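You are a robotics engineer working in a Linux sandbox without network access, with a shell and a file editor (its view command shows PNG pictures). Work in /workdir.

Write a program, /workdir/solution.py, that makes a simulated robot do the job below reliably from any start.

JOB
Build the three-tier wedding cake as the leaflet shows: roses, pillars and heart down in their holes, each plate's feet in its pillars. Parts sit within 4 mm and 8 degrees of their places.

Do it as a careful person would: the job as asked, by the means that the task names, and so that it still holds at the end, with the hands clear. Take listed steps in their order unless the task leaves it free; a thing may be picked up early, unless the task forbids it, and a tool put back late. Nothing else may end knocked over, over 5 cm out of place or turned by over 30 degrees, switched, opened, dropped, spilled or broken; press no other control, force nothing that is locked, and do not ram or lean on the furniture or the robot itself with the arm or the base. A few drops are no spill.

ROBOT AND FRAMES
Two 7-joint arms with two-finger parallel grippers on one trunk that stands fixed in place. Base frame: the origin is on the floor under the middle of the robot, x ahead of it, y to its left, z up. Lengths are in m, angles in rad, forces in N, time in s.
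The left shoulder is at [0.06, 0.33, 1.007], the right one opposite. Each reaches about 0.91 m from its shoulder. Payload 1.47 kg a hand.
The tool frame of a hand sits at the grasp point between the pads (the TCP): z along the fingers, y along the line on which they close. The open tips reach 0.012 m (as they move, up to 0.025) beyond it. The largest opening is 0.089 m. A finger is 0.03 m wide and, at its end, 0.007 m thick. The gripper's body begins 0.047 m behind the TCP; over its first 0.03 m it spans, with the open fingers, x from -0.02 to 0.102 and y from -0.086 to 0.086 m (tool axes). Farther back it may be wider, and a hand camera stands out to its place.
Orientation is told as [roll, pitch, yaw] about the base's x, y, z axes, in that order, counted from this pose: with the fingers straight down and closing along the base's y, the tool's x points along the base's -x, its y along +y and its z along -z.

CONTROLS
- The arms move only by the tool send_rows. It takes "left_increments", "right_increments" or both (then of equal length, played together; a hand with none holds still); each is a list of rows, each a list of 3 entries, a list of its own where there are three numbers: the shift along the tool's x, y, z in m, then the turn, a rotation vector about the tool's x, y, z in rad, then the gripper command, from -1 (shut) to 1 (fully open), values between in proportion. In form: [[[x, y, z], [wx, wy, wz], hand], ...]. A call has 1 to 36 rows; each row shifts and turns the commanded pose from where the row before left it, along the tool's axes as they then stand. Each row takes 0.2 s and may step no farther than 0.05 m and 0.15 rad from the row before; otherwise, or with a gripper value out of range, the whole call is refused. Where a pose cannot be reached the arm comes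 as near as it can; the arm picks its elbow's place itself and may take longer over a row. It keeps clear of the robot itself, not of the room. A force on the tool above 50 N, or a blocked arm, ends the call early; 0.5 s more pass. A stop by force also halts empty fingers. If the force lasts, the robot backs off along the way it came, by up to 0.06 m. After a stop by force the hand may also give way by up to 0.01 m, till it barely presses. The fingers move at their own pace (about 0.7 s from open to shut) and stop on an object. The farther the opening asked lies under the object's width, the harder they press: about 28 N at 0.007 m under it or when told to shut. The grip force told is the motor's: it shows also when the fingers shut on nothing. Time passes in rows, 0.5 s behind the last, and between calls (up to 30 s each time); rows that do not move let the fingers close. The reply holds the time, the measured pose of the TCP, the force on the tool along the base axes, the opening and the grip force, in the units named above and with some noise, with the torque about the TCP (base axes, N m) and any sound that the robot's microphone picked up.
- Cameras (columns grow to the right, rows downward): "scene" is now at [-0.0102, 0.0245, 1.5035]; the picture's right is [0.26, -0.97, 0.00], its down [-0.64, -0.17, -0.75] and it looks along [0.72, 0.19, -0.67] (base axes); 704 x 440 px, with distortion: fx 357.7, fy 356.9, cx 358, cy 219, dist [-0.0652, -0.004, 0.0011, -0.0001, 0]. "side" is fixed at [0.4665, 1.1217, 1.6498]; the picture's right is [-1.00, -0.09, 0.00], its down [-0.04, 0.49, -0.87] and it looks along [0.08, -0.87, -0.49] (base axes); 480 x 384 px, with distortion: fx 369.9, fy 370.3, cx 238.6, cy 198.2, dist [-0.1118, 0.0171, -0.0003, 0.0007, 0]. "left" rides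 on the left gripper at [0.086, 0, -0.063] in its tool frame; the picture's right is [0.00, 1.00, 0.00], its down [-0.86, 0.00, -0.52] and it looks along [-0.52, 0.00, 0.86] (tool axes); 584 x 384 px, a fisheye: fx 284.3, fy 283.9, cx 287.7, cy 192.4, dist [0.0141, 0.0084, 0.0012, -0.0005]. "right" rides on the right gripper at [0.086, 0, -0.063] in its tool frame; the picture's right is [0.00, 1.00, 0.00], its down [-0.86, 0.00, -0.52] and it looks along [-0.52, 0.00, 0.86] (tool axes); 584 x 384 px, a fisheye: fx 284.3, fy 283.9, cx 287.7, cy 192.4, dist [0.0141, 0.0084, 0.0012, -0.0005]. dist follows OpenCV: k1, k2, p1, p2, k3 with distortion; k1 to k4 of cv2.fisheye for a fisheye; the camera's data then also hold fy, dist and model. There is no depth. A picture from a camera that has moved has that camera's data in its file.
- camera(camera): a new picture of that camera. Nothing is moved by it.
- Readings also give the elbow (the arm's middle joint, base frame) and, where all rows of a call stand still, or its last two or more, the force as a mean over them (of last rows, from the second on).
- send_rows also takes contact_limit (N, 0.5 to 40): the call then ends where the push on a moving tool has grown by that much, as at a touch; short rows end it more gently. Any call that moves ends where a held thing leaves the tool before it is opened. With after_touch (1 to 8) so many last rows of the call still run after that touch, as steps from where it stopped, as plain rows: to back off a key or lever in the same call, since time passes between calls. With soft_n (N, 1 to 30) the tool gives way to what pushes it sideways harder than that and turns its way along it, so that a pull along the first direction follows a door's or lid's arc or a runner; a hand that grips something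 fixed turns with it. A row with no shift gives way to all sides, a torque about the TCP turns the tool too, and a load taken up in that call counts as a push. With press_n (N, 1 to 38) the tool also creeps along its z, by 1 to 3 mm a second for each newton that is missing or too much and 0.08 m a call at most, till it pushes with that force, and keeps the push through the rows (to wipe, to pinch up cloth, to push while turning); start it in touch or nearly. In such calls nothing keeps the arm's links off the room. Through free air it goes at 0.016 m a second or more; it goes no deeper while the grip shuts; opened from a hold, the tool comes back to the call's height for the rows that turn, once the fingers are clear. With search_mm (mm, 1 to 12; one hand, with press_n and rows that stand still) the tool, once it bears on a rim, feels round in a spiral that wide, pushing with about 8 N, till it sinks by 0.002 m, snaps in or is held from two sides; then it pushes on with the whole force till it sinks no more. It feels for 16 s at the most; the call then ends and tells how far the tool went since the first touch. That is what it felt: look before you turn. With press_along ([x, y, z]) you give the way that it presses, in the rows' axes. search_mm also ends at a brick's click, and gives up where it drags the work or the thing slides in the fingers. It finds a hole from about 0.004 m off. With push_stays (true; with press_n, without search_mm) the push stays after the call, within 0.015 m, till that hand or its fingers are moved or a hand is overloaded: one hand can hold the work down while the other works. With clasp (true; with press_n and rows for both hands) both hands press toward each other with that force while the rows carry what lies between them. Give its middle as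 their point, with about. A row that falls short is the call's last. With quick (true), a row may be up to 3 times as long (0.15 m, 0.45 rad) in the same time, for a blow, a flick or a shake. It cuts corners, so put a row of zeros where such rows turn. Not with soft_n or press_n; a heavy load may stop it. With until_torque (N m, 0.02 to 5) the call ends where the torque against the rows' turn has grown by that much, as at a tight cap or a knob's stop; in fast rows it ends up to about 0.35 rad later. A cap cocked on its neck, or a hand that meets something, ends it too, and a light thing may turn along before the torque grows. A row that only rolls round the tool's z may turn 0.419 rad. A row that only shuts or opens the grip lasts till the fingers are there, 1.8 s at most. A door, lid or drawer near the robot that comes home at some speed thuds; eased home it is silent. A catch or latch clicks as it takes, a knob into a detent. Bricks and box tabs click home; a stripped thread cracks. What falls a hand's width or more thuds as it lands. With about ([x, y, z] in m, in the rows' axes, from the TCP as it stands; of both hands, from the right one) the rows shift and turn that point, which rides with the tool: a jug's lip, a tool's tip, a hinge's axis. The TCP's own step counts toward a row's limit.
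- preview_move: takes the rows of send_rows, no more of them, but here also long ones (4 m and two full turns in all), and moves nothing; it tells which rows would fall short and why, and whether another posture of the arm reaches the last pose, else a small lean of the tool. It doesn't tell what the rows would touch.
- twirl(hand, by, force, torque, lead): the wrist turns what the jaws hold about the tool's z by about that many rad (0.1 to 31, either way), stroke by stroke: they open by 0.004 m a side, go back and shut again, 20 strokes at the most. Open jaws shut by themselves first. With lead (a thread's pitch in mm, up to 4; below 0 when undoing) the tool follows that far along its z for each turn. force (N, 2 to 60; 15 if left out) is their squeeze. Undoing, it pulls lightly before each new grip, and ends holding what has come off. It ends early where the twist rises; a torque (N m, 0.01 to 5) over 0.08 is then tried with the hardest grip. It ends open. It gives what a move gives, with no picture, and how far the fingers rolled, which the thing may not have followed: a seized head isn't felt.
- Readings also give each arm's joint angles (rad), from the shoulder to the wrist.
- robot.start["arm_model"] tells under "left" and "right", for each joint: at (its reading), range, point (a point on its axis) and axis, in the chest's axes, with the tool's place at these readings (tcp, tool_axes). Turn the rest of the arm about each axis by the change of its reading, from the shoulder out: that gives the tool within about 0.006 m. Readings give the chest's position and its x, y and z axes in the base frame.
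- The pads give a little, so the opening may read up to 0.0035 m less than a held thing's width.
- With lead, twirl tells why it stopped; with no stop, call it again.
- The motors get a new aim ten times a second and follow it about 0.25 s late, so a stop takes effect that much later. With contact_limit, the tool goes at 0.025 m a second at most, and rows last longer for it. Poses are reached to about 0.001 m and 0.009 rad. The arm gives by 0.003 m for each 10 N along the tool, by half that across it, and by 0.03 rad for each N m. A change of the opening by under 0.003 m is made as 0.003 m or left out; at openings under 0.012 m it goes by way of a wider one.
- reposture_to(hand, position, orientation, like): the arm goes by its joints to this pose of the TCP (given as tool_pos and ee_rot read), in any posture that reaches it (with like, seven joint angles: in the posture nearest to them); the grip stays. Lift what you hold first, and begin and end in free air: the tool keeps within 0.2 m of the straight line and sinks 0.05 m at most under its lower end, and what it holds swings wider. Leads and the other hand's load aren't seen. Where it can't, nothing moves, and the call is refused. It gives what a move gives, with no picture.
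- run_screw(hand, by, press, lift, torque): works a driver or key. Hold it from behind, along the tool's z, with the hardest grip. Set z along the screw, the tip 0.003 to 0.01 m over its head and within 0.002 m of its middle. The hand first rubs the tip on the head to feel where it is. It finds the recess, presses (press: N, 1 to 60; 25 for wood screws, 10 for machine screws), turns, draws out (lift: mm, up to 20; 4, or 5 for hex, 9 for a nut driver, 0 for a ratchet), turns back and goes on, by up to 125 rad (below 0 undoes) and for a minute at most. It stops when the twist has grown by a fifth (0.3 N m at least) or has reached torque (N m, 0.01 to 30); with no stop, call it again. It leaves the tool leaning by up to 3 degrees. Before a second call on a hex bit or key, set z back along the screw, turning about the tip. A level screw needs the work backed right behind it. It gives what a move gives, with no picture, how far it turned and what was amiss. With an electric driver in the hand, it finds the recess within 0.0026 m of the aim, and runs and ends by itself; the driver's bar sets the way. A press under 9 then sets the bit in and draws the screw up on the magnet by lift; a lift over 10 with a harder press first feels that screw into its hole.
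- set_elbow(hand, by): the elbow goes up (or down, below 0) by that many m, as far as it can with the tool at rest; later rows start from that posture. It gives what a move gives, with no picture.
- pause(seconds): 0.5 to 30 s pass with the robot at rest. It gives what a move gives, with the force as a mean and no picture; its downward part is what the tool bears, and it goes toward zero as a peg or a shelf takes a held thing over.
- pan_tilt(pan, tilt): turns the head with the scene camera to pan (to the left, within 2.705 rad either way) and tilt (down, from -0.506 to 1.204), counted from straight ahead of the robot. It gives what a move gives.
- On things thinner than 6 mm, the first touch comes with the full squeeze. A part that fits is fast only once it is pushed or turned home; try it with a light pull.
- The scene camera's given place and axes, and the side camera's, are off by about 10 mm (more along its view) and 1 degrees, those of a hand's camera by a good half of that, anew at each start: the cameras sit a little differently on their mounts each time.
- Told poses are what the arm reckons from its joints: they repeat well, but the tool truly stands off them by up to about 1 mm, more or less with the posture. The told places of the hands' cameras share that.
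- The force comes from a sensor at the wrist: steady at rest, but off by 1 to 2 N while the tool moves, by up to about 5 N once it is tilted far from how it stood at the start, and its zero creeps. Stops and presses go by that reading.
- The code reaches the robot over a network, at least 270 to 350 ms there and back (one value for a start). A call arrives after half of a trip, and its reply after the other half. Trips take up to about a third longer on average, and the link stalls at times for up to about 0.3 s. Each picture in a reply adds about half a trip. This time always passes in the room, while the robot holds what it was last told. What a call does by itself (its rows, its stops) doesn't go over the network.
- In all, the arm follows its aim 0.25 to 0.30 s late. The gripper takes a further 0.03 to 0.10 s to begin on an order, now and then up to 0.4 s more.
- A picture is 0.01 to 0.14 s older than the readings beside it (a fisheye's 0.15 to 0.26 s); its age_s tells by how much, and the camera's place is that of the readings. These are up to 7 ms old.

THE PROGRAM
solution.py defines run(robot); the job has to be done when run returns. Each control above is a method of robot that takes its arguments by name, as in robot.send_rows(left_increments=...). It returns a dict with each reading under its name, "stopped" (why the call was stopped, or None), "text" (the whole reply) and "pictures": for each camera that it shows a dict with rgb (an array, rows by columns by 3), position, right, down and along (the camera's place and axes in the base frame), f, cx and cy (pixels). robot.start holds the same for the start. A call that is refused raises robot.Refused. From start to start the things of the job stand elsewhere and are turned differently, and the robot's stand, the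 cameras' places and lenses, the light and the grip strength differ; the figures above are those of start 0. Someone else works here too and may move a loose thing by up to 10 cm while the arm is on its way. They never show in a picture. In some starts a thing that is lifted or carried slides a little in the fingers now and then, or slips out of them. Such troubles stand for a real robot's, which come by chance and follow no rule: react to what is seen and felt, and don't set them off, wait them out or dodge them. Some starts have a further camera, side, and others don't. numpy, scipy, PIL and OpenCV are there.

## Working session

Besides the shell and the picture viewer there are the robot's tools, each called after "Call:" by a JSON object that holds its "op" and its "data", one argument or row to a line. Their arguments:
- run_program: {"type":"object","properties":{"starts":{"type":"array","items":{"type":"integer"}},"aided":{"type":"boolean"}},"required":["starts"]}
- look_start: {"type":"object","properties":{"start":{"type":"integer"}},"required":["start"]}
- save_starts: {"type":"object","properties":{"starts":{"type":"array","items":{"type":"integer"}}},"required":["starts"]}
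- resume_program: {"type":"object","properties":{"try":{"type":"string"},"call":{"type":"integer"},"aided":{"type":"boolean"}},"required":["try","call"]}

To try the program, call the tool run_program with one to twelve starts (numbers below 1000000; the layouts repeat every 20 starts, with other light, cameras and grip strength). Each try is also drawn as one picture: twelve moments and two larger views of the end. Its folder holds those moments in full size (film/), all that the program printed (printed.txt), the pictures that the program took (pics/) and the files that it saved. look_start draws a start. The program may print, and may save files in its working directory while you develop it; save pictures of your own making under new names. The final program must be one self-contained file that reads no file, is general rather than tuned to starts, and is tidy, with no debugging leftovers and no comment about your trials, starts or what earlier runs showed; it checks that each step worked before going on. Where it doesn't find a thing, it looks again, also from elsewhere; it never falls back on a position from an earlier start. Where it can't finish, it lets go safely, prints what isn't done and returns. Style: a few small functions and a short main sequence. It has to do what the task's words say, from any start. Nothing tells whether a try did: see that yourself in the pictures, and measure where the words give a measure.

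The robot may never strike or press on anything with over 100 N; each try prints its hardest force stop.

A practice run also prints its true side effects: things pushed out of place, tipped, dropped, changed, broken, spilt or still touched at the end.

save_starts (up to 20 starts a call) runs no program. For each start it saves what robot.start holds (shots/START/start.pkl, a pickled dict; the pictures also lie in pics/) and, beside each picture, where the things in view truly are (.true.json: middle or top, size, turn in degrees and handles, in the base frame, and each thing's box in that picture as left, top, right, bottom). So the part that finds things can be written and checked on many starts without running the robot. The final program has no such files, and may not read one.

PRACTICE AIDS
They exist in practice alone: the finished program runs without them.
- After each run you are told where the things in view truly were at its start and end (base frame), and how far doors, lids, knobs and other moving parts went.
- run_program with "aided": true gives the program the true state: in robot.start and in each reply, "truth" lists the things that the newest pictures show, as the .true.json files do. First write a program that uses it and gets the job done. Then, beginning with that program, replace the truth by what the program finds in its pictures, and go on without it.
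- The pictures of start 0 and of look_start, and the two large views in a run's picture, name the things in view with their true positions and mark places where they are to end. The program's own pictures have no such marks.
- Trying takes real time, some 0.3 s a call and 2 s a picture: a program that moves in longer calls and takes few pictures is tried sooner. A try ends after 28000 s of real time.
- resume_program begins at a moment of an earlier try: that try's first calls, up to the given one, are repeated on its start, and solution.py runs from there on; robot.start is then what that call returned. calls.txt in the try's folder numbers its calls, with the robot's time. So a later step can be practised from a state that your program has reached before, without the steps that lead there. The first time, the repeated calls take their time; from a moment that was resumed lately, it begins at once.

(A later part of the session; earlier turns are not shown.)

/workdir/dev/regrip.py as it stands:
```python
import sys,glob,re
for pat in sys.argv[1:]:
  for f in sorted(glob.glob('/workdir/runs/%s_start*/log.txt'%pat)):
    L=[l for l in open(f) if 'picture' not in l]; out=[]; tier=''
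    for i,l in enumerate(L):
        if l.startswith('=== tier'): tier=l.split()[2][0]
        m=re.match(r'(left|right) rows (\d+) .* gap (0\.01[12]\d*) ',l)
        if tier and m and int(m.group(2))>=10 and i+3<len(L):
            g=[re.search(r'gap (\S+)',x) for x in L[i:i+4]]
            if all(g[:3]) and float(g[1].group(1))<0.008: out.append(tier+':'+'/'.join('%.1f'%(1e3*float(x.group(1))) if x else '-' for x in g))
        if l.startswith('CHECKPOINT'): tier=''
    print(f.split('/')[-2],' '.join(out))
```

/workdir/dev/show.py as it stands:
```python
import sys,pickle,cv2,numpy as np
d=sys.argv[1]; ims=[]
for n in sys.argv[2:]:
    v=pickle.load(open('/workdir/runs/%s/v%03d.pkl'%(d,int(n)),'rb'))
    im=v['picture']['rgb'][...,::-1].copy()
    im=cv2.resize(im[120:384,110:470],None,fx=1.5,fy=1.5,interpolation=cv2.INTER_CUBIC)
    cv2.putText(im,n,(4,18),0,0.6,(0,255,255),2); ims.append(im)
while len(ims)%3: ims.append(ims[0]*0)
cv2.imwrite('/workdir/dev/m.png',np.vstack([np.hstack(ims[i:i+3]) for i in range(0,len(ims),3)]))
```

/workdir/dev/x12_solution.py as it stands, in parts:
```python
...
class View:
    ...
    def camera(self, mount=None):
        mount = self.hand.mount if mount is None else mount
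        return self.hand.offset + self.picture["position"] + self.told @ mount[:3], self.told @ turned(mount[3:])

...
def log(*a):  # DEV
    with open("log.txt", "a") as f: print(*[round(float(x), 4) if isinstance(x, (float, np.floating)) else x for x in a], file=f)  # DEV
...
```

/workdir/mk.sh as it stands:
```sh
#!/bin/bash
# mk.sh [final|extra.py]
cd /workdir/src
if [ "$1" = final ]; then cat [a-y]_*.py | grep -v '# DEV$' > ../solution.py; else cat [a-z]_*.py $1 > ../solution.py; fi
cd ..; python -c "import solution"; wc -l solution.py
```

Call:
{"op": "run_program", "data": {
  "starts": [70,72,74,75]
}}

```text
start 70: the program ran to its end; ended at 1297 s after 738 calls; force stops 0; side effects: none; picture: runs/053_start70/film.png
truly, at the start (base frame, m): bottom cake tier middle [0.781, 0.055, 0.779], turned -89.0 degrees; pink sugar rose middle [0.637, -0.353, 0.762], turned -89.0 degrees; pink sugar rose middle [0.636, -0.293, 0.762], turned -89.0 degrees; pink sugar rose middle [0.636, -0.233, 0.762], turned -89.0 degrees; pink sugar rose middle [0.635, -0.173, 0.762], turned -89.0 degrees; large red sugar rose middle [0.634, -0.113, 0.765], turned -89.0 degrees; long pillar middle [0.683, 0.228, 0.783], turned -89.0 degrees; long pillar middle [0.682, 0.29, 0.783], turned -89.0 degrees; long pillar middle [0.681, 0.352, 0.783], turned -89.0 degrees; long pillar middle [0.68, 0.414, 0.783], turned -89.0 degrees; middle cake tier middle [0.822, 0.32, 0.79], turned -89.0 degrees; small yellow sugar rose middle [0.707, -0.352, 0.76], turned -89.0 degrees; small yellow sugar rose middle [0.706, -0.292, 0.76], turned -89.0 degrees; small yellow sugar rose middle [0.706, -0.232, 0.76], turned -89.0 degrees; small yellow sugar rose middle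 [0.705, -0.172, 0.76], turned -89.0 degrees; short pillar middle [0.618, 0.227, 0.773], turned -89.0 degrees
truly, at the end (base frame, m): bottom cake tier middle [0.781, 0.055, 0.779], turned -89.0 degrees; pink sugar rose middle [0.702, 0.054, 0.822], turned -56.0 degrees; pink sugar rose middle [0.782, -0.024, 0.822], turned -77.0 degrees; pink sugar rose middle [0.779, 0.134, 0.822], turned -70.0 degrees; pink sugar rose middle [0.86, 0.056, 0.822], turned -78.0 degrees; large red sugar rose middle [0.782, 0.055, 0.825], turned -78.0 degrees; long pillar middle [0.818, 0.019, 0.843], turned -118.0 degrees; long pillar middle [0.818, 0.092, 0.843], turned -96.0 degrees; long pillar middle [0.744, 0.018, 0.843], turned -116.0 degrees; long pillar middle [0.744, 0.091, 0.843], turned -117.0 degrees; middle cake tier middle [0.781, 0.055, 0.913], turned -90.0 degrees; small yellow sugar rose middle [0.729, 0.055, 0.945], turned -58.0 degrees; small yellow sugar rose middle [0.781, 0.004, 0.945], turned -69.0 degrees; small yellow sugar rose middle [0.781, 0.108, 0.945], turned -68.0 degrees; short pillar middle [0.807, 0.03, 0.958], turned -76.0 degrees; short pillar middle [0.807, 0.081, 0.958], turned -103.0 degrees
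m 14.2/-0; m 9.0/-7; m 12.3/-7; t 10.1/5; t 12.1/6; t 10.7/11; t 15.7/10; t 14.4/10; The cake is built.

start 72: the program ran to its end; ended at 1349 s after 751 calls; force stops 0; side effects: none; picture: runs/053_start72/film.png
truly, at the start (base frame, m): bottom cake tier middle [0.782, 0.041, 0.779], turned -92.0 degrees; pink sugar rose middle [0.619, -0.359, 0.762], turned -92.0 degrees; pink sugar rose middle [0.621, -0.299, 0.762], turned -92.0 degrees; pink sugar rose middle [0.623, -0.239, 0.762], turned -92.0 degrees; pink sugar rose middle [0.625, -0.179, 0.762], turned -92.0 degrees; large red sugar rose middle [0.627, -0.119, 0.765], turned -92.0 degrees; long pillar middle [0.693, 0.219, 0.783], turned -92.0 degrees; long pillar middle [0.695, 0.281, 0.783], turned -92.0 degrees; long pillar middle [0.697, 0.343, 0.783], turned -92.0 degrees; long pillar middle [0.699, 0.405, 0.783], turned -92.0 degrees; middle cake tier middle [0.836, 0.304, 0.79], turned -92.0 degrees; small yellow sugar rose middle [0.689, -0.361, 0.76], turned -92.0 degrees; small yellow sugar rose middle [0.691, -0.302, 0.76], turned -92.0 degrees; small yellow sugar rose middle [0.693, -0.242, 0.76], turned -92.0 degrees; small yellow sugar rose middle [0.695, -0.182, 0.76], turned -92.0 degrees; short pillar middle [0.628, 0.221, 0.773], turned -92.0 degrees
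truly, at the end (base frame, m): bottom cake tier middle [0.78, 0.048, 0.779], turned -94.0 degrees; pink sugar rose middle [0.702, 0.054, 0.822], turned -61.0 degrees; pink sugar rose middle [0.775, -0.03, 0.822], turned -75.0 degrees; pink sugar rose middle [0.787, 0.128, 0.822], turned -72.0 degrees; pink sugar rose middle [0.86, 0.043, 0.822], turned -84.0 degrees; large red sugar rose middle [0.781, 0.049, 0.825], turned -88.0 degrees; long pillar middle [0.814, 0.008, 0.843], turned -107.0 degrees; long pillar middle [0.819, 0.082, 0.843], turned -100.0 degrees; long pillar middle [0.741, 0.014, 0.843], turned -122.0 degrees; long pillar middle [0.746, 0.087, 0.843], turned -118.0 degrees; middle cake tier middle [0.78, 0.047, 0.913], turned -94.0 degrees; small yellow sugar rose middle [0.728, 0.051, 0.945], turned -61.0 degrees; small yellow sugar rose middle [0.777, -0.005, 0.945], turned -71.0 degrees; small yellow sugar rose middle [0.784, 0.098, 0.945], turned -72.0 degrees; short pillar middle [0.804, 0.019, 0.958], turned -75.0 degrees; short pillar middle [0.808, 0.071, 0.958], turned -109.0 degrees
m 12.6/1; m 12.0/-2; m 11.3/-1; t 9.0/-4; t 9.5/2; t 12.5/0; t 11.5/-4; t 3.4/-12; t 4.2/0; t 3.8/-1; t 3.9/-0; t 4.4/0; t 3.9/-0; t 3.9/0; The cake is built.

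start 74: the program ran to its end; ended at 1430 s after 804 calls; force stops 0; side effects: none; picture: runs/053_start74/film.png
truly, at the start (base frame, m): bottom cake tier middle [0.783, 0.045, 0.779], turned -92.0 degrees; pink sugar rose middle [0.616, -0.353, 0.762], turned -92.0 degrees; pink sugar rose middle [0.618, -0.293, 0.762], turned -92.0 degrees; pink sugar rose middle [0.621, -0.233, 0.762], turned -92.0 degrees; pink sugar rose middle [0.623, -0.173, 0.762], turned -92.0 degrees; large red sugar rose middle [0.626, -0.113, 0.765], turned -92.0 degrees; long pillar middle [0.696, 0.224, 0.783], turned -92.0 degrees; long pillar middle [0.698, 0.286, 0.783], turned -92.0 degrees; long pillar middle [0.701, 0.348, 0.783], turned -92.0 degrees; long pillar middle [0.704, 0.41, 0.783], turned -92.0 degrees; middle cake tier middle [0.839, 0.308, 0.79], turned -92.0 degrees; small yellow sugar rose middle [0.686, -0.356, 0.76], turned -92.0 degrees; small yellow sugar rose middle [0.688, -0.296, 0.76], turned -92.0 degrees; small yellow sugar rose middle [0.691, -0.236, 0.76], turned -92.0 degrees; small yellow sugar rose middle [0.693, -0.176, 0.76], turned -92.0 degrees; short pillar middle [0.631, 0.227, 0.773], turned -92.0 degrees
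truly, at the end (base frame, m): bottom cake tier middle [0.783, 0.045, 0.779], turned -92.0 degrees; pink sugar rose middle [0.705, 0.048, 0.822], turned -59.0 degrees; pink sugar rose middle [0.78, -0.034, 0.822], turned -74.0 degrees; pink sugar rose middle [0.787, 0.124, 0.822], turned -71.0 degrees; pink sugar rose middle [0.863, 0.042, 0.822], turned -95.0 degrees; large red sugar rose middle [0.783, 0.045, 0.825], turned -86.0 degrees; long pillar middle [0.818, 0.007, 0.843], turned -106.0 degrees; long pillar middle [0.822, 0.081, 0.843], turned -107.0 degrees; long pillar middle [0.745, 0.01, 0.843], turned -120.0 degrees; long pillar middle [0.748, 0.084, 0.843], turned -121.0 degrees; middle cake tier middle [0.784, 0.046, 0.913], turned -93.0 degrees; small yellow sugar rose middle [0.731, 0.048, 0.945], turned -60.0 degrees; small yellow sugar rose middle [0.78, -0.006, 0.945], turned -72.0 degrees; small yellow sugar rose middle [0.787, 0.097, 0.945], turned -71.0 degrees; short pillar middle [0.808, 0.018, 0.958], turned -85.0 degrees; short pillar middle [0.811, 0.069, 0.958], turned -107.0 degrees
m 12.3/0; m 12.4/-1; Trouble: the left arm did not arrive (out of reach)
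Trouble: the middle tier is not held firmly
m 11.5/4; t 3.0/-6; t 13.4/-3; t 5.0/7; t 0.8/-5; t 11.7/2; The cake is built.

start 75: the program ran to its end; ended at 1288 s after 759 calls; force stops 0; side effects: none; picture: runs/053_start75/film.png
truly, at the start (base frame, m): bottom cake tier middle [0.775, 0.021, 0.779], turned -91.0 degrees; pink sugar rose middle [0.615, -0.38, 0.762], turned -91.0 degrees; pink sugar rose middle [0.617, -0.32, 0.762], turned -91.0 degrees; pink sugar rose middle [0.618, -0.26, 0.762], turned -91.0 degrees; pink sugar rose middle [0.62, -0.2, 0.762], turned -91.0 degrees; large red sugar rose middle [0.621, -0.14, 0.765], turned -91.0 degrees; long pillar middle [0.685, 0.198, 0.783], turned -91.0 degrees; long pillar middle [0.686, 0.26, 0.783], turned -91.0 degrees; long pillar middle [0.688, 0.322, 0.783], turned -91.0 degrees; long pillar middle [0.69, 0.384, 0.783], turned -91.0 degrees; middle cake tier middle [0.827, 0.285, 0.79], turned -91.0 degrees; small yellow sugar rose middle [0.685, -0.382, 0.76], turned -91.0 degrees; small yellow sugar rose middle [0.687, -0.322, 0.76], turned -91.0 degrees; small yellow sugar rose middle [0.688, -0.262, 0.76], turned -91.0 degrees; small yellow sugar rose middle [0.69, -0.202, 0.76], turned -91.0 degrees; short pillar middle [0.62, 0.2, 0.773], turned -91.0 degrees
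truly, at the end (base frame, m): bottom cake tier middle [0.775, 0.021, 0.779], turned -91.0 degrees; pink sugar rose middle [0.697, 0.022, 0.822], turned -56.0 degrees; pink sugar rose middle [0.774, -0.057, 0.822], turned -71.0 degrees; pink sugar rose middle [0.778, 0.099, 0.822], turned -69.0 degrees; pink sugar rose middle [0.855, 0.019, 0.822], turned -81.0 degrees; large red sugar rose middle [0.776, 0.02, 0.825], turned -84.0 degrees; long pillar middle [0.812, -0.017, 0.843], turned -116.0 degrees; long pillar middle [0.814, 0.057, 0.843], turned -111.0 degrees; long pillar middle [0.738, -0.015, 0.843], turned -118.0 degrees; long pillar middle [0.74, 0.058, 0.843], turned -132.0 degrees; middle cake tier middle [0.777, 0.02, 0.913], turned -91.0 degrees; small yellow sugar rose middle [0.725, 0.021, 0.945], turned -59.0 degrees; small yellow sugar rose middle [0.775, -0.032, 0.945], turned -70.0 degrees; small yellow sugar rose middle [0.778, 0.072, 0.945], turned -69.0 degrees; short pillar middle [0.802, -0.006, 0.958], turned -75.0 degrees; short pillar middle [0.803, 0.045, 0.958], turned -98.0 degrees
m 9.6/2; m 12.9/2; m 13.4/1; t 7.7/-3; t 12.7/1; t 11.5/-6; t 5.9/-11; t 11.5/-13; Trouble: the right arm did not arrive (out of reach)
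The cake is built.
```

```bash
cd /workdir && python dev/regrip.py 053; grep -n "=== tier\|TROUBLE" runs/053_start74/log.txt | cut -c1-100 | tr '\n' ';'; echo; n=$(grep -n "=== tier top" runs/053_start74/log.txt | head -1 | cut -d: -f1); sed -n "$n,+42p" runs/053_start74/log.txt | sed -e 's/ q \[[^]]*\]//' | cut -c1-150
```

```text
053_start70 m:12.0/4.0/4.0/4.0 m:11.6/4.4/4.0/4.0 m:11.6/4.0/4.0/4.0 t:12.0/4.0/4.0/4.0 t:12.0/4.0/4.0/4.0 t:12.0/4.0/4.0/4.0 t:12.0/4.0/4.0/4.0 t:12.0/4.0/4.0/4.0
053_start72 m:11.9/4.0/4.0/4.0 m:11.9/4.0/4.0/4.0 m:11.9/4.0/4.0/4.0 t:11.9/4.0/4.0/4.0 t:11.9/4.3/4.0/4.0 t:12.5/4.0/4.0/4.0 t:11.9/4.3/4.0/4.0 t:12.5/4.3/4.0/4.0
053_start74 m:12.0/4.0/4.0/4.0 m:12.0/4.0/4.0/4.0 m:12.0/4.0/4.0/7.5 m:12.0/4.0/4.0/4.0 t:12.0/4.0/4.0/4.0 t:12.0/4.0/4.0/4.0 t:12.0/4.4/4.0/4.0 t:12.0/4.4/4.0/4.0 t:12.0/4.0/4.0/4.0
053_start75 m:12.0/4.0/4.0/4.0 m:12.0/4.0/4.0/4.0 m:12.0/4.0/4.0/4.0 t:12.0/4.0/4.0/4.0 t:12.0/4.0/4.0/4.0 t:12.0/4.0/4.0/4.0 t:12.0/4.0/4.0/4.0 t:12.0/4.0/4.0/4.0
304:=== tier middle tier;353:=== tier middle tier;402:TROUBLE the left arm did not arrive (out of reach);451:=== tier middle tier;486:TROUBLE the middle tier is not held firmly;534:=== tier middle tier;783:=== tier top tier;836:=== tier top tier;890:=== tier top tier;944:=== tier top tier;998:=== tier top tier;
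=== tier top tier
right reposture [ 0.7117 -0.2338  0.888 ] err [-0.109  -0.1787 -0.0564] dq 0.02 gap 0.0376 t 996.4 
right rows 1 at [ 0.7116 -0.2334  0.8882] err [-0.209   0.2213  0.1436] F [0.8 0.2 0.4] gap 0.0376 t 997.5 G 0.1 
right rows 1 at [ 0.7117 -0.2334  0.8884] err [-0.0045  0.1106  0.2718] F [1.  0.3 0.1] gap 0.0 t 999.0 G 22.4 
left rows 1 at [0.7693 0.0732 1.0625] err [-0.5421 -1.1572 -0.2577] F [-1.   0.8 -0.4] gap 0.0352 t 1000.2 G 0.0 
left reposture [0.6706 0.09   1.1132] err [-0.5762  0.0621  0.1185] dq 0.02 gap 0.0352 t 1002.4 
left rows 1 at [0.671 0.09  1.113] err [-0.1762  0.0621 -0.0815] F [-0.2  0.4 -0.2] gap 0.0352 t 1003.5 G 0.1 
left rows 1 at [0.6709 0.09   1.113 ] err [-0.1881  0.031  -0.0407] F [-0.3  0.1 -0.2] gap 0.0 t 1005.0 G 22.5 
   picture 138 left
sockets 0.8795 [ 0.3  0.3 46. ]
   picture 139 right
garland 0.0026 0.4103
measured top tier [ 0.8317 -0.217   0.8202] [ 0.      0.     -2.1168] 1 0.0
right rows 1 at [ 0.7117 -0.2334  0.8883] err [-0.0045  0.1106  0.1718] F [1.  0.3 0.1] gap 0.0268 t 1007.5 G 0.0 
right reposture [ 0.7825 -0.2723  0.8806] err [ 0.3119 -0.438   0.3697] dq 0.01 gap 0.0268 t 1009.6 
right reposture [ 0.8525 -0.3106  0.8726] err [-0.1717 -0.3867  0.2676] dq 0.01 gap 0.0268 t 1011.2 
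right rows 1 at [ 0.8523 -0.3105  0.8724] err [-0.3717 -0.2867  0.0676] F [1.2 0.2 0.4] gap 0.0268 t 1012.3 G 0.1 
right rows 7 at [ 0.8524 -0.3103  0.7729] err [-0.2717 -0.0867  0.5676] F [1.  0.3 0.2] gap 0.0268 t 1014.6 G 0.1 
right rows 9 at [ 0.8386 -0.2874  0.773 ] err [ 0.2361 -0.084   0.6676] F [ 1.1 -0.1  0.2] gap 0.0268 t 1017.3 G 0.1 
   picture 140 right
right rows 1 at [ 0.8409 -0.2894  0.7776] err [ 2.418  -2.042   4.9338] F [ 3.  -0.7  4.6] gap 0.0085 t 1019.3 G 27.5 
right rows 12 at [ 0.8339 -0.2856  0.7946] err [ 0.5427  0.3285 -0.3754] F [1.3 1.1 0.2] gap 0.004 t 1022.6 G 25.9 
right rows 4 at [ 0.8348 -0.2727  0.7958] err [-0.3272 -0.4516  0.4692] F [1.  0.2 0.7] gap 0.004 t 1024.3 G 25.9 
right rows 4 at [ 0.8366 -0.2597  0.7944] err [-0.168  -0.1341 -0.2416] F [ 1.2  0.5 -0.6] gap 0.004 t 1026.0 G 25.8 
right rows 1 at [ 0.8367 -0.2598  0.7947] err [ 0.016  -0.167   0.1792] F [1.5 0.5 0.1] gap 0.012 t 1027.3 G 0.0 
   picture 141 right
right rows 12 at [ 0.8399 -0.2502  0.7904] err [ 0.0181 -0.0738 -0.001 ] F [1.2 0.1 0.1] gap 0.012 t 1031.3 G 0.1 
   picture 142 right
right rows 1 at [ 0.84   -0.2508  0.7928] err [0.4262 0.8474 3.4215] F [2.2 1.3 3.7] gap 0.004 t 1033.5 G 25.9 
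right rows 5 at [ 0.839  -0.2558  0.7957] err [-0.0988 -0.4818 -2.3302] F [ 1.1  0.2 -1.2] gap 0.004 t 1035.5 G 26.6 
right rows 5 at [ 0.8386 -0.2575  0.8151] err [-0.3061 -0.692  -1.0885] F [ 1.1  0.3 -1.2] gap 0.004 t 1037.5 G 26.6 
right rows 31 at [ 0.792  -0.0325  1.019 ] err [-0.6285  0.4869 -0.644 ] F [ 1.1  0.4 -1.3] gap 0.004 t 1045.5 G 26.1 
   picture 143 right
   picture 144 left
garland 0.0021 -6.4203
measured top tier [0.7737 0.0531 1.073 ] [ 0.      0.     -9.2836] 1 0.0
   picture 145 left
garland 0.0021 -6.3888
measured top tier [0.7736 0.0533 1.073 ] [ 0.      0.     -9.2521] 1 0.0
  held [-70.2 -54.   52.7]
right rows 6 at [ 0.8111 -0.0377  1.0077] err [-0.4198 -0.5343 -0.8129] F [ 1.   0.6 -1.2] gap 0.004 t 1049.3 G 25.9 
   picture 146 left
garland 0.0018 0.0446
```

```bash
cd /workdir && python dev/show.py 053_start74 140 141 142 143 && cp dev/m.png dev/m1.png; n=$(grep -n "=== tier top" runs/052_start72/log.txt | head -1 | cut -d: -f1); sed -n "$n,+36p" runs/052_start72/log.txt | grep picture | tr '\n' ' '; n=$(grep -n "=== tier top" runs/053_start72/log.txt | head -1 | cut -d: -f1); sed -n "$n,+36p" runs/053_start72/log.txt | grep picture | tr '\n' ' '; grep -h "^m \|^t " runs/052_start7*/printed.txt
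```

```text
   picture 116 left    picture 117 right    picture 118 right    picture 119 right    picture 120 right    picture 121 right    picture 122 left    picture 123 left    picture 116 left    picture 117 right    picture 118 right    picture 119 right    picture 120 right    picture 121 right    picture 122 left    picture 123 left m 13.7/-3; Trouble: the left arm was stopped (stopped (left hand): the force on the tool passed its limit at 50 N (the readings are from after the stop); the commanded pose is now the measured one)
m 12.9/-6; m 11.8/-7; t 15.1/8; t 14.7/7; t 13.8/7; t 11.6/7; t 10.7/10; The cake is built.
m 12.9/4; m 11.1/5; m 11.7/4; t 12.5/-3; t 13.2/1; t 13.1/-3; t 13.8/0; t 13.7/-4; The cake is built.
m 12.2/3; m 12.5/3; m 11.4/5; t 13.3/-2; t 12.7/1; Trouble: the right arm did not arrive (stopped in row 5 (right hand): the held thing left the tool; the commanded pose is now the measured one)
t 13.6/-20; t 11.8/-21; t 13.6/21; The cake is built.
m 13.6/-2; m 13.0/-5; m 13.4/2; t 12.6/1; t 14.7/-1; t 13.5/2; t 6.9/14; t 9.8/20; The cake is built.
```

View /workdir/dev/m.png

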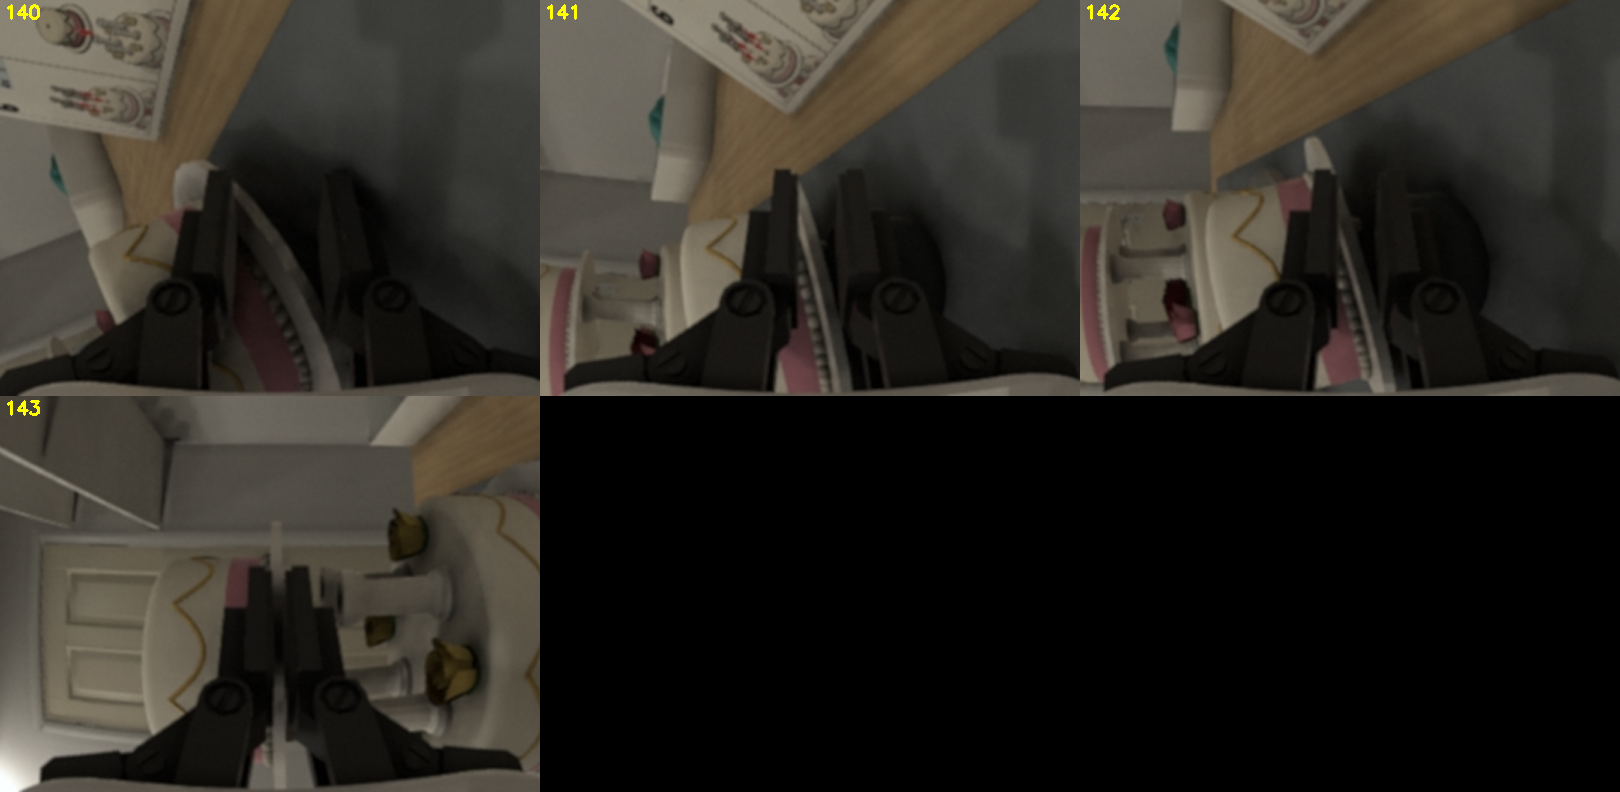

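```bash
cd /workdir && for r in 052 053; do n=$(grep -n "=== tier top" runs/${r}_start72/log.txt | head -1 | cut -d: -f1); sed -n "$n,+38p" runs/${r}_start72/log.txt | grep -v "picture\|^left\|garland" | sed -e 's/ q \[[^]]*\]//' | cut -c1-135 | tail -22; echo; done; diff runs/052_start72/solution.py runs/053_start72/solution.py
```

```text
right rows 1 at [ 0.714  -0.2395  0.8876] err [-0.3912 -0.168  -0.1668] F [-0.5 -0.8  1.3] gap 0.0376 t 845.9 G 0.1 
right rows 1 at [ 0.714  -0.2395  0.8876] err [-0.1956 -0.084  -0.0834] F [-0.3 -0.9  1.6] gap 0.0 t 847.4 G 20.0 
sockets 0.856 [ 0.   0.6 46. ]
measured top tier [ 0.8342 -0.2223  0.8199] [ 0.      0.     -1.6545] 1 0.0
right rows 1 at [ 0.714  -0.2395  0.8876] err [-0.1956 -0.084  -0.0834] F [-0.4 -0.5  1.7] gap 0.0267 t 856.1 G 0.0 
right reposture [ 0.7839 -0.2778  0.8797] err [-0.7827 -0.3259 -0.1631] dq 0.01 gap 0.0267 t 858.0 
right reposture [ 0.8548 -0.3153  0.8727] err [-0.3698  0.2322  0.6572] dq 0.01 gap 0.0267 t 859.6 
right rows 1 at [ 0.8547 -0.3157  0.8722] err [-0.4698 -0.1678  0.1572] F [ 0.3 -0.3  1.3] gap 0.0267 t 860.8 G 0.0 
right rows 7 at [ 0.8551 -0.3156  0.7728] err [-0.0698 -0.0678  0.7572] F [ 0.3 -0.3  1.7] gap 0.0267 t 863.2 G 0.1 
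right rows 10 at [ 0.8406 -0.293   0.7718] err [-0.2619 -0.3651 -0.2428] F [ 0.2 -0.7  1.4] gap 0.0267 t 866.1 G 0.1 
right rows 1 at [ 0.8426 -0.2938  0.7773] err [ 1.869  -0.9826  5.3786] F [ 2.1 -1.1  6.1] gap 0.0083 t 868.1 G 23.6 
right rows 12 at [ 0.8361 -0.2904  0.7953] err [0.2446 0.8474 0.6142] F [-1.  -0.4  2.8] gap 0.004 t 871.5 G 22.0 
right rows 4 at [ 0.8373 -0.2772  0.7956] err [-0.3252  0.3673  0.5588] F [-0.3 -0.4  3.4] gap 0.004 t 873.2 G 21.7 
right rows 4 at [ 0.8396 -0.2653  0.7945] err [ 0.3339 -0.4152  0.148 ] F [-0.4 -0.7  2.4] gap 0.004 t 874.9 G 22.3 
right rows 1 at [ 0.8395 -0.265   0.794 ] err [ 0.067   0.0924 -0.426 ] F [-0.4 -0.9  1.6] gap 0.0119 t 876.2 G 0.0 
right rows 11 at [ 0.8428 -0.2552  0.7896] err [ 0.4201  0.2451 -0.5114] F [ 0.4 -0.4  2.9] gap 0.0119 t 880.7 G 0.2 
right rows 1 at [ 0.8424 -0.2551  0.7916] err [0.3282 1.8663 2.5111] F [0.9 0.8 5.7] gap 0.004 t 882.9 G 22.5 
right rows 5 at [ 0.8418 -0.2625  0.7951] err [ 0.2031 -1.863  -2.6406] F [ 0.2 -1.1  0.2] gap 0.004 t 884.8 G 22.0 
right rows 5 at [ 0.8415 -0.2626  0.8142] err [ 0.0959 -0.4731 -1.6989] F [-0.3 -0.8  0. ] gap 0.004 t 886.8 G 22.1 
right rows 31 at [ 0.7928 -0.0385  1.0186] err [-0.1762  0.5473 -0.4492] F [-0.1 -1.3  0. ] gap 0.004 t 895.3 G 21.9 
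measured top tier [0.7766 0.0368 1.0726] [ 0.      0.     -4.1291] 1 0.0
measured top tier [0.7766 0.0368 1.0726] [ 0.     0.    -4.193] 1 0.0

right rows 1 at [ 0.7143 -0.239   0.8881] err [-0.6193 -0.4315  0.4335] F [-0.3 -0.7  1.7] gap 0.0376 t 853.8 G 0.1 
right rows 1 at [ 0.7143 -0.239   0.8881] err [-0.3096 -0.2158  0.2167] F [-0.3 -1.   1.7] gap 0.0 t 855.3 G 19.8 
sockets 0.8242 [-0.6  0.3 46. ]
measured top tier [ 0.8339 -0.2217  0.8198] [ 0.     0.    -1.295] 1 0.0
right rows 1 at [ 0.7144 -0.239   0.8882] err [-0.2096 -0.2158  0.3167] F [-0.4 -0.9  1.7] gap 0.0267 t 863.9 G 0.0 
right reposture [ 0.7842 -0.2768  0.8806] err [-0.5657  0.084   0.6872] dq 0.01 gap 0.0267 t 865.9 
right reposture [ 0.8541 -0.3147  0.8719] err [-0.8218  0.2837 -0.0423] dq 0.01 gap 0.0267 t 867.5 
right rows 1 at [ 0.8546 -0.3151  0.872 ] err [-0.3218 -0.1163  0.0577] F [ 0.1 -0.9  1.7] gap 0.0267 t 868.6 G 0.1 
right rows 7 at [ 0.8545 -0.3154  0.7724] err [-0.4218 -0.4163  0.4577] F [ 0.1 -0.5  1.5] gap 0.0267 t 870.9 G 0.0 
right rows 10 at [ 0.8411 -0.2906  0.7723] err [0.486  1.4864 0.3577] F [ 0.3 -0.5  1.6] gap 0.0267 t 874.6 G 0.0 
right rows 1 at [ 0.8434 -0.2938  0.7764] err [ 2.543  -2.4568  4.2788] F [ 2.1 -1.5  5.6] gap 0.0083 t 876.7 G 24.0 
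right rows 12 at [ 0.8355 -0.2917  0.7954] err [-0.1074 -1.0011  0.8146] F [-0.4  0.5  2.7] gap 0.004 t 880.9 G 21.8 
right rows 4 at [ 0.8376 -0.2775  0.7951] err [ 0.2227 -0.4812  0.1593] F [-0.7 -0.6  3.9] gap 0.0043 t 882.6 G 22.2 
right rows 4 at [ 0.8388 -0.2637  0.7938] err [-0.2181  0.6364 -0.4515] F [-0.3  0.7  2.5] gap 0.004 t 884.4 G 22.1 
right rows 1 at [ 0.8388 -0.2653  0.7938] err [-0.1091 -1.2818 -0.2258] F [-0.3 -1.1  1.7] gap 0.0119 t 885.7 G 0.0 
right rows 12 at [ 0.8421 -0.2556  0.7897] err [-0.032  -0.7033 -0.311 ] F [0.2 0.2 2.5] gap 0.0119 t 889.6 G 0.3 
right rows 1 at [ 0.8428 -0.2562  0.7925] err [0.9762 0.2179 3.5116] F [0.6 0.8 6.1] gap 0.004 t 891.3 G 22.2 
right rows 5 at [ 0.8412 -0.2601  0.7957] err [-0.1489 -0.0114 -1.9401] F [-0.2 -0.7  0. ] gap 0.004 t 894.0 G 21.7 
right rows 5 at [ 0.8414 -0.2629  0.8142] err [ 0.2438 -1.3216 -1.5984] F [-0.4 -0.9 -0.3] gap 0.004 t 896.0 G 21.9 
right rows 31 at [ 0.7903 -0.0392  1.0182] err [-0.3734  0.6999 -0.7992] F [-0.1 -0.8 -0.2] gap 0.004 t 903.8 G 22.0 
measured top tier [0.7753 0.0411 1.0722] [ 0.      0.     -6.3581] 1 0.0
measured top tier [0.7752 0.0411 1.0722] [ 0.      0.     -6.2873] 1 0.0

139a140,141
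>                 if tier.handled and not tier.placed:  # it may lean on any side of its riser
>                     rows.append((x, y, tier.kind.plate + 0.04, z + 0.02))
1145,1146c1147,1148
<         if hand.gap < PLATE_THICKNESS - 0.0002:
<             raise Trouble(f"the {rim.kind.name} slid away from the fingers")
---
>         if not -0.00035 < hand.gap - PLATE_THICKNESS < 0.0007:
>             raise Trouble(f"the {rim.kind.name}'s rim does not lie flat between the fingers")
1180a1183
>     hand.move(hand.raised(0.1), step=0.015)
```

```bash
cd /workdir && n=$(grep -n "=== tier top" runs/053_start72/log.txt | tail -1 | cut -d: -f1); sed -n "$n,\$p" runs/053_start72/log.txt | grep -v "picture\|^left\|garland" | sed -e 's/ q \[[^]]*\]//' | cut -c1-150 | sed -n '2,62p'
```

```text
right rows 2 at [ 0.8593 -0.2731  0.9522] err [-0.2943  0.0883 -0.4665] F [ 0.6 -1.3  1.5] gap 0.0119 t 1176.9 G 0.1 
right reposture [ 0.7869 -0.2563  0.9518] err [-0.3226 -0.5213 -0.8665] dq 0.02 gap 0.0119 t 1178.5 
right reposture [ 0.7146 -0.2382  0.9534] err [-0.2509  0.169   0.7335] dq 0.01 gap 0.0119 t 1180.6 
right rows 2 at [ 0.7153 -0.2388  0.8886] err [ 0.4491 -0.431   0.9335] F [ 0.  -1.6  2.2] gap 0.0119 t 1182.0 G 0.0 
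right rows 1 at [ 0.7149 -0.2388  0.8881] err [-0.1754 -0.2155 -0.0333] F [ 0.  -1.4  1.8] gap 0.0 t 1183.3 G 19.7 
sockets 0.8312 [-0.6  0.  46. ]
lean 0.8772 0.091 [ 0.864  -0.1696  0.8118] [17.5 60. ]
leaning [ 0.8652 -0.1711  0.8119] [17.5    60.     -2.4241] [([32.0, 4.0], 0.016, 3.7), ([32.0, 10.0], 0.016, 4.3), ([38.0, 4.0], 0.016, 3.6)]
right rows 1 at [ 0.7149 -0.2389  0.8881] err [-0.1754 -0.3155 -0.0333] F [-0.2 -1.6  1.9] gap 0.0158 t 1189.4 G 0.0 
right rows 1 at [ 0.7147 -0.239   0.9178] err [-0.3754 -0.4155 -0.3333] F [ 0.2 -1.7  1.9] gap 0.0158 t 1190.9 G 0.0 
right reposture [ 0.7898 -0.2603  0.9181] err [ 0.1602  1.0666 -0.0333] dq 0.26 gap 0.0158 t 1193.8 
right reposture [ 0.8648 -0.2839  0.9187] err [0.5958 0.2487 0.5667] dq 0.02 gap 0.0158 t 1195.8 
right rows 1 at [ 0.8643 -0.2836  0.8914] err [ 0.0958  0.5487 -0.1172] F [ 0.1 -1.7  1.8] gap 0.0158 t 1197.0 G 0.0 
right rows 7 at [ 0.8641 -0.2842  0.7917] err [-0.1042 -0.0513  0.1828] F [-0.4 -2.4  1.8] gap 0.0158 t 1199.4 G 0.1 
right rows 10 at [ 0.8492 -0.2627  0.7882] err [ 0.0345 -0.6731  0.3525] F [ 0.  -1.7  2.1] gap 0.0158 t 1203.2 G 0.1 
right rows 1 at [ 0.8493 -0.2625  0.7884] err [ 0.1172 -0.1365  0.3763] F [-0.3 -1.5  2. ] gap 0.004 t 1205.0 G 22.3 
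right rows 11 at [ 0.8228 -0.2962  0.7971] err [-0.1187 -0.511   0.517 ] F [-0.3 -1.3  1.5] gap 0.004 t 1208.1 G 21.7 
right rows 4 at [ 0.8251 -0.2819  0.7972] err [-0.3943  0.1227 -0.0719] F [ 0.3 -1.7  3.1] gap 0.004 t 1209.8 G 22.1 
right rows 4 at [ 0.8282 -0.2692  0.7969] err [0.3257 0.1937 0.152 ] F [ 0.1 -1.   1.8] gap 0.004 t 1211.5 G 22.0 
right rows 1 at [ 0.8283 -0.2696  0.7966] err [ 0.2628 -0.3032 -0.224 ] F [-0.3 -1.7  2. ] gap 0.0119 t 1212.8 G 0.1 
right rows 15 at [ 0.8398 -0.2554  0.7891] err [-0.8137 -0.6873 -0.6163] F [ 0.4 -1.9  3.5] gap 0.0125 t 1218.2 G 0.6 
right rows 1 at [ 0.8399 -0.254   0.791 ] err [-0.3255  2.2207  2.304 ] F [ 0.  -0.4  6.5] gap 0.0043 t 1220.4 G 22.0 
right rows 5 at [ 0.8399 -0.2612  0.7953] err [ 0.3522 -1.3831 -2.1913] F [ 0.1 -1.6  0.2] gap 0.004 t 1223.2 G 21.6 
right rows 5 at [ 0.8394 -0.2614  0.8157] err [ 0.1278 -0.1208 -0.0984] F [-0.4 -1.9  0.5] gap 0.004 t 1225.0 G 22.3 
right rows 31 at [ 0.7867 -0.0396  1.0188] err [ 0.3323 -0.2837 -0.9492] F [-0.1 -1.9  0.3] gap 0.004 t 1232.7 G 22.7 
measured top tier [0.7765 0.0479 1.0728] [  0.       0.     -14.0851] 1 0.0
measured top tier [0.7761 0.0482 1.0728] [  0.       0.     -13.5367] 1 0.0
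  held [-65.7 -53.5  59.5]
right rows 10 at [ 0.8087 -0.0445  1.0084] err [-0.101  -0.0138  0.125 ] F [ 0.6 -1.4 -0.1] gap 0.004 t 1237.2 G 22.0 
measured top tier [0.782  0.0406 1.0624] [ 0.      0.     -6.2749] 1 0.0
  held [-65.3 -54.2  60.5]
right rows 4 at [ 0.8141 -0.0437  1.0073] err [ 0.0767 -0.1094 -0.4359] F [ 0.5 -1.6 -0.3] gap 0.004 t 1239.5 G 22.4 
right rows 16 at [ 0.8138 -0.044   1.002 ] err [-0.2617 -0.3547  9.4821] F [ 0.8 -1.7  2.1] gap 0.004 t 1242.5 G 22.1 stopped in row 10 (right hand): 
tier down 6.4821
right rows 2 at [ 0.814  -0.0437  1.0069] err [-0.0617 -0.0547 -0.6179] F [ 0.4 -1.6 -0.6] gap 0.004 t 1243.8 G 22.4 
measured top tier [0.7828 0.0383 1.061 ] [ 0.      0.     -1.7436] 1 0.0
measured top tier [0.7828 0.0384 1.061 ] [ 0.     0.    -1.791] 1 0.0
  held [-63.9 -53.9  60.4]
right rows 1 at [ 0.8117 -0.0426  1.0078] err [-0.2944  0.3163 -0.289 ] F [ 0.7 -1.9 -0.1] gap 0.004 t 1246.2 G 22.3 
measured top tier [0.7805 0.0394 1.0619] [ 0.      0.     -2.0976] 1 0.0
  held [-63.7 -53.9  60.4]
right rows 1 at [ 0.8127 -0.0425  1.0082] err [0.1344 0.3202 0.2748] F [ 1.  -1.7  0. ] gap 0.004 t 1247.8 G 22.3 
right rows 16 at [ 0.813  -0.0427  1.0018] err [ 0.3672 -0.0399  8.7374] F [ 0.5 -1.9  2.1] gap 0.004 t 1251.0 G 22.3 stopped in row 12 (right hand): 
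tier down 5.7374
right rows 2 at [ 0.8131 -0.0428  1.0077] err [ 0.4672 -0.1399 -0.3626] F [ 0.9 -1.7 -0.3] gap 0.004 t 1252.6 G 22.3 
measured top tier [0.7816 0.0395 1.0625] [ 0.      0.     -2.8693] 1 0.0
measured top tier [0.7821 0.0398 1.0625] [ 0.      0.     -2.6261] 1 0.0
  held [-64.1 -54.8  60.6]
right rows 1 at [ 0.8126 -0.046   1.0075] err [-0.1234 -0.0723  0.3007] F [ 0.7 -1.9 -0.1] gap 0.004 t 1255.6 G 22.1 
measured top tier [0.781  0.0365 1.0623] [ 0.      0.     -1.9328] 1 0.0
  held [-64.5 -54.4  60.7]
right rows 1 at [ 0.8129 -0.0469  1.0076] err [ 0.2532 -0.6699  0.7323] F [ 0.8 -1.9 -0.1] gap 0.004 t 1257.4 G 22.0 
right rows 16 at [ 0.8128 -0.0466  1.002 ] err [ 0.0266 -0.035   9.7662] F [ 0.8 -1.8  2.1] gap 0.004 t 1260.4 G 22.1 stopped in row 10 (right hand): 
tier down 6.7662
right rows 2 at [ 0.813  -0.0467  1.0068] err [ 0.2266 -0.135  -0.4338] F [ 0.5 -1.6 -0.4] gap 0.004 t 1261.8 G 22.4 
measured top tier [0.7821 0.0359 1.0614] [ 0.      0.     -2.5941] 1 0.0
measured top tier [0.7821 0.0359 1.0614] [ 0.      0.     -2.4088] 1 0.0
  held [-64.2 -54.6  60.4]
right rows 1 at [ 0.8151 -0.0447  1.0075] err [ 0.1105 -0.1621 -0.0012] F [ 0.9 -1.6 -0.4] gap 0.004 t 1264.0 G 22.3 
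measured top tier [0.784  0.038  1.0621] [ 0.      0.     -2.5152] 1 0.0
  held [-64.4 -54.5  60.5]
```

```bash
cd /workdir && cat > dev/bites.py <<'E'
import sys,glob,re,numpy as np
for pat in sys.argv[1:]:
  out={'m':[],'t':[]}
  for f in sorted(glob.glob('/workdir/runs/%s_start*/log.txt'%pat)):
    tier='';first=True;downs=0
    for l in open(f):
        if l.startswith('=== tier'): tier=l.split()[2][0]; first=True; downs=0
        if l.startswith('  held') and first:
            c=[float(x) for x in re.findall(r'-?\d+\.?\d*',l)]; first=False
            out[tier].append('%.0f'%({'m':85,'t':65}[tier]-np.hypot(c[0]+15,c[2]-24)))
        if l.startswith('tier down'):
            downs+=1
            if downs>1: out[tier][-1]+='*'
  print(pat,'M',' '.join(out['m']),'| T',' '.join(out['t']))
E
python dev/bites.py 028 029 030 031 032 033 034 035 036 052 053; diff <(sed -n '/^class Rim/,/^def bringing/p' dev/src_037/e_tier.py) /dev/null | grep '^<' | cut -c3- | grep -v "# DEV" | sed -n '/^def reach_rim/,$p'
```

```text
028 M  | T 
029 M  | T 
030 M  | T 
031 M  | T 
032 M 13 15 14 14 13 14 15 12 | T 8 9 7 10 9 7 10 8
033 M  | T 
034 M  | T 
035 M  | T 
036 M  | T 
052 M 14 13 12 13 11 12 12 12 11 14 13 13 | T 15 15 14 12 11 12 13 13 14 14 13 13 14 12 14 13 15 14 7 10
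053 M 14 9 12 13 12 11 12 12 11 10 13 13 | T 10 12 11 16 14 9 10 13 12 3****** 3 13 5 1 12 8 13 12 6 12
def reach_rim(hand, rim):
    """Brings the fingers over and under the rim."""
    place, axes = rim.pose(rim.GAP, rim.STEEP, under=0.0015)
    outside = place - 0.027 * rim.beside
    hand.set_gap(rim.GAP)
    hand.travel((outside + 0.1 * UP, axes))
    hand.move((outside, axes), step=0.015)
    hand.move((place, axes), step=0.003)


def slide_tier(hand, rim, lean):
    """Slides the tipped tier over its riser's edge till it leans on the mat, or back again."""
    for part, tip in ((0.5, radians(15)), (1.0, rim.LEAN) if lean else (0.0, rim.tipped)):
        rim.slide = part * rim.leaning
        hand.move(rim.pose(tip=tip), **SLOWLY)


def deepen_bite(hand, rim):
    """Takes the leaning tier's rim again over its whole width, till a trial lift leaves it firm."""
    for push in (0.008, 0.011, 0.014):
        poses = []
        for rim.push, rim.swing in np.linspace((rim.push, rim.swing), (push, radians(12)), 4):
            poses.append(rim.pose(0.012, radians(3), rim.LEAN, under=0.0025))
        hand.opening = 0.012
        hand.move(*poses, step=0.002, turn=0.025)
        hand.opening = 0.0
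        hand.move(rim.pose(tip=rim.LEAN))
        hand.move(rim.pose(tip=radians(9), under=-0.02), **SLOWLY)
        if hand.gap < 0.0044:
            return
        hand.move(rim.pose(tip=rim.LEAN), **SLOWLY)


def lift_tier(hand, tier, rim):
    """Pinches the rim, tips the tier up and lifts it level. Returns where it is likely to be then."""
    hand.set_gap(0.0)
    hand.move(rim.pose(tip=rim.tipped), **SLOWLY)
    if tier.kind is MIDDLE:
        slide_tier(hand, rim, lean=True)
        deepen_bite(hand, rim)
    hand.move(rim.pose(under=-0.05), **SLOWLY)
    if not 0.002 < hand.gap < 0.0052:
        hand.move(rim.pose(tip=rim.LEAN if rim.slide else rim.tipped), **SLOWLY)
        raise Trouble(f"the {tier.kind.name} is not held firmly")
    lifted = Tier(tier.kind, tier.at + (rim.slide + rim.push + 0.008) * rim.inward + 0.05 * UP,
                  tier.yaw + hand.side * radians(6))
    radius, height = tier.kind.plate, tier.kind.height
    outline = box_points((-radius, radius), (-radius, radius), (-height - FOOT_LENGTH, -height))
    outline = lifted.at + outline[norm(outline[:, :2], axis=1) < radius + 0.005]
    hand.load, hand.load_points = tier, (outline - hand.place) @ hand.axes
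    return lifted


def put_back(hand, rim):
    """Stands the tier on its riser again and draws the fingers out."""
    if hand.load:
        hand.carry(rim.pose(under=-0.05))
        hand.move(rim.pose(tip=rim.LEAN if rim.slide else rim.tipped), **SLOWLY)
    if rim.slide:
        rim.push = 0.004
        slide_tier(hand, rim, lean=False)
    hand.release(rim.GAP)
    hand.move(rim.pose(rim.GAP, rim.STEEP), **SLOWLY)
    hand.move((hand.goal[0] - 0.03 * rim.inward, hand.goal[1]), step=0.006)


def bringing(hand, tier, goal, rise):
```

```bash
cd /workdir && cat runs/038_start88883/printed.txt; python dev/bites.py 038 039 040 041 042 043 044 045 046 047 048 049; sed -n 392,412p runs/037_start88883/calls.txt | tr '\n' ';'; n=$(grep -n "=== tier top" runs/038_start88883/log.txt | head -1 | cut -d: -f1); sed -n "$n,+30p" runs/038_start88883/log.txt | grep -v "picture\|^left\|garland" | sed -e 's/ q \[[^]]*\]//' | cut -c1-150 | tail -12
```

```text
The cake is built.
038 M 13 | T 7
039 M  | T 
040 M  | T 
041 M  | T 
042 M  | T 
043 M  | T 15
044 M  | T 
045 M  | T 
046 M  | T 
047 M  | T 
048 M  | T 13
049 M 11 13 | T 
392 690.3 s send_rows;393 693.3 s send_rows;394 694.6 s send_rows;395 697.9 s send_rows;396 700.4 s send_rows;397 701.7 s send_rows;398 705.8 s send_rows;399 707.9 s send_rows;400 709.1 s send_rows;401 711.0 s send_rows;402 713.9 s reposture_to;403 715.8 s send_rows;404 717.0 s send_rows;405 719.0 s send_rows;406 720.9 s reposture_to;407 722.8 s reposture_to;408 723.8 s send_rows;409 725.2 s send_rows;410 726.7 s send_rows;411 728.9 s reposture_to;412 730.0 s send_rows;right reposture [ 0.7781 -0.2863  0.8789] err [-0.7469  1.2067 -0.1271] dq 0.02 gap 0.0267 t 703.6 
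right reposture [ 0.849  -0.3258  0.8719] err [-0.325   1.0335  0.7736] dq 0.01 gap 0.0267 t 705.9 
right rows 1 at [ 0.849  -0.3257  0.8718] err [-0.325   1.1335  0.6736] F [-1.  -1.   0.4] gap 0.0267 t 707.0 G 0.1 
right rows 7 at [ 0.8496 -0.3275  0.772 ] err [ 0.275  -0.6665  0.8736] F [-0.7 -1.1  0.8] gap 0.0267 t 709.4 G 0.1 
right rows 10 at [ 0.8357 -0.3044  0.7723] err [ 0.6828 -0.4638  1.1736] F [-0.8 -0.8  1.3] gap 0.0267 t 712.3 G 0.1 
right rows 1 at [ 0.8376 -0.3065  0.7759] err [ 2.2414 -2.3319  4.1868] F [ 1.6 -2.2  4.7] gap 0.0081 t 714.4 G 27.8 
right rows 12 at [ 0.8299 -0.303   0.7932] err [-0.1133 -0.4529 -0.5744] F [-0.8 -0.4  0.4] gap 0.0041 t 717.7 G 26.3 
right rows 8 at [ 0.8296 -0.3081  0.8146] err [ 0.2224 -0.6398 -0.3875] F [-1.  -1.3 -0.9] gap 0.0041 t 720.2 G 25.7 
right rows 33 at [ 0.7834 -0.0531  1.0181] err [-0.003   0.1725 -0.6935] F [-1.  -1.1 -0.9] gap 0.0041 t 728.1 G 26.0 
measured top tier [0.7668 0.0247 1.0721] [0.     0.     4.6605] 1 0.0
  held [-72.  -54.3  33.4]
right rows 6 at [ 0.7828 -0.0504  1.0063] err [-0.6919  0.2467 -1.0355] F [-1.1 -1.1 -1. ] gap 0.0041 t 731.3 G 26.3 
```

```bash
cd /workdir && cat src/x12.py; cat dev/res.py; cat > solution.py <<'E'
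import numpy as np
from scipy.spatial.transform import Rotation as R
def state(robot, tag):
    r = robot.camera(camera="right"); q = robot.pause(seconds=0.5)
    axes = R.from_euler("xyz", q["right_ee_rot"]).as_matrix() @ np.diag([-1., 1, -1])
    for t in r["truth"]:
        if "top cake" in str(t.get("name", t)):
            c = axes.T @ (np.array(t["middle"]) - q["right_tool_pos"]) * 1e3
            print(tag, c.round(1), "bite", round(65 - np.hypot(c[0] + 15, c[2] - 24), 1), "gap", q["right_finger_gap"], q["right_grasp_force"], q["right_tool_pos"], t["middle"])
    return axes
def run(robot):
    axes = state(robot, "tipped")
    for i in range(3):
        r = robot.send_rows(right_increments=[[(axes.T @ [0, 0, 0.004]).tolist(), [0, 0, 0], -1]] * 3)
        print(r["stopped"]); axes = state(robot, i)
E
```

```text
def run_resumed(robot):
    hands = resumed(robot); scene = hands[0].scene
    top = scene.tiers[TOP]; top.handled = True; top.at = np.array([0.8284, -0.2335, 0.819])
    hands[1].opening = 0.0
    put_back(hands[1], Rim(hands[1], top)); withdraw(robot, hands)
    for attempt in range(1, 3):
        try:
            survey(hands, scene, attempt); build(hands, scene); break
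        except Trouble as trouble:
            print("Trouble:", trouble); log("TROUBLE", trouble)
        finally:
            withdraw(robot, hands)
    report(scene)
import base64,sys,os
run,n=sys.argv[1:3]; d=f'/workdir/runs/{run}/'
os.system('cd /workdir; ./mk.sh '+' '.join(sys.argv[3:]))
open('/workdir/solution.py','a').write('RESUME = %r\n' % base64.b64encode(open(d+'state_%s.pkl'%n,'rb').read()))
t=[float(l.split()[-1]) for l in open(d+'log.txt') if l.startswith('CHECKPOINT '+n.replace('_',' '))][-1]
print([l.strip() for l in open(d+'calls.txt') if abs(float(l.split()[1])-t)<0.06])
```

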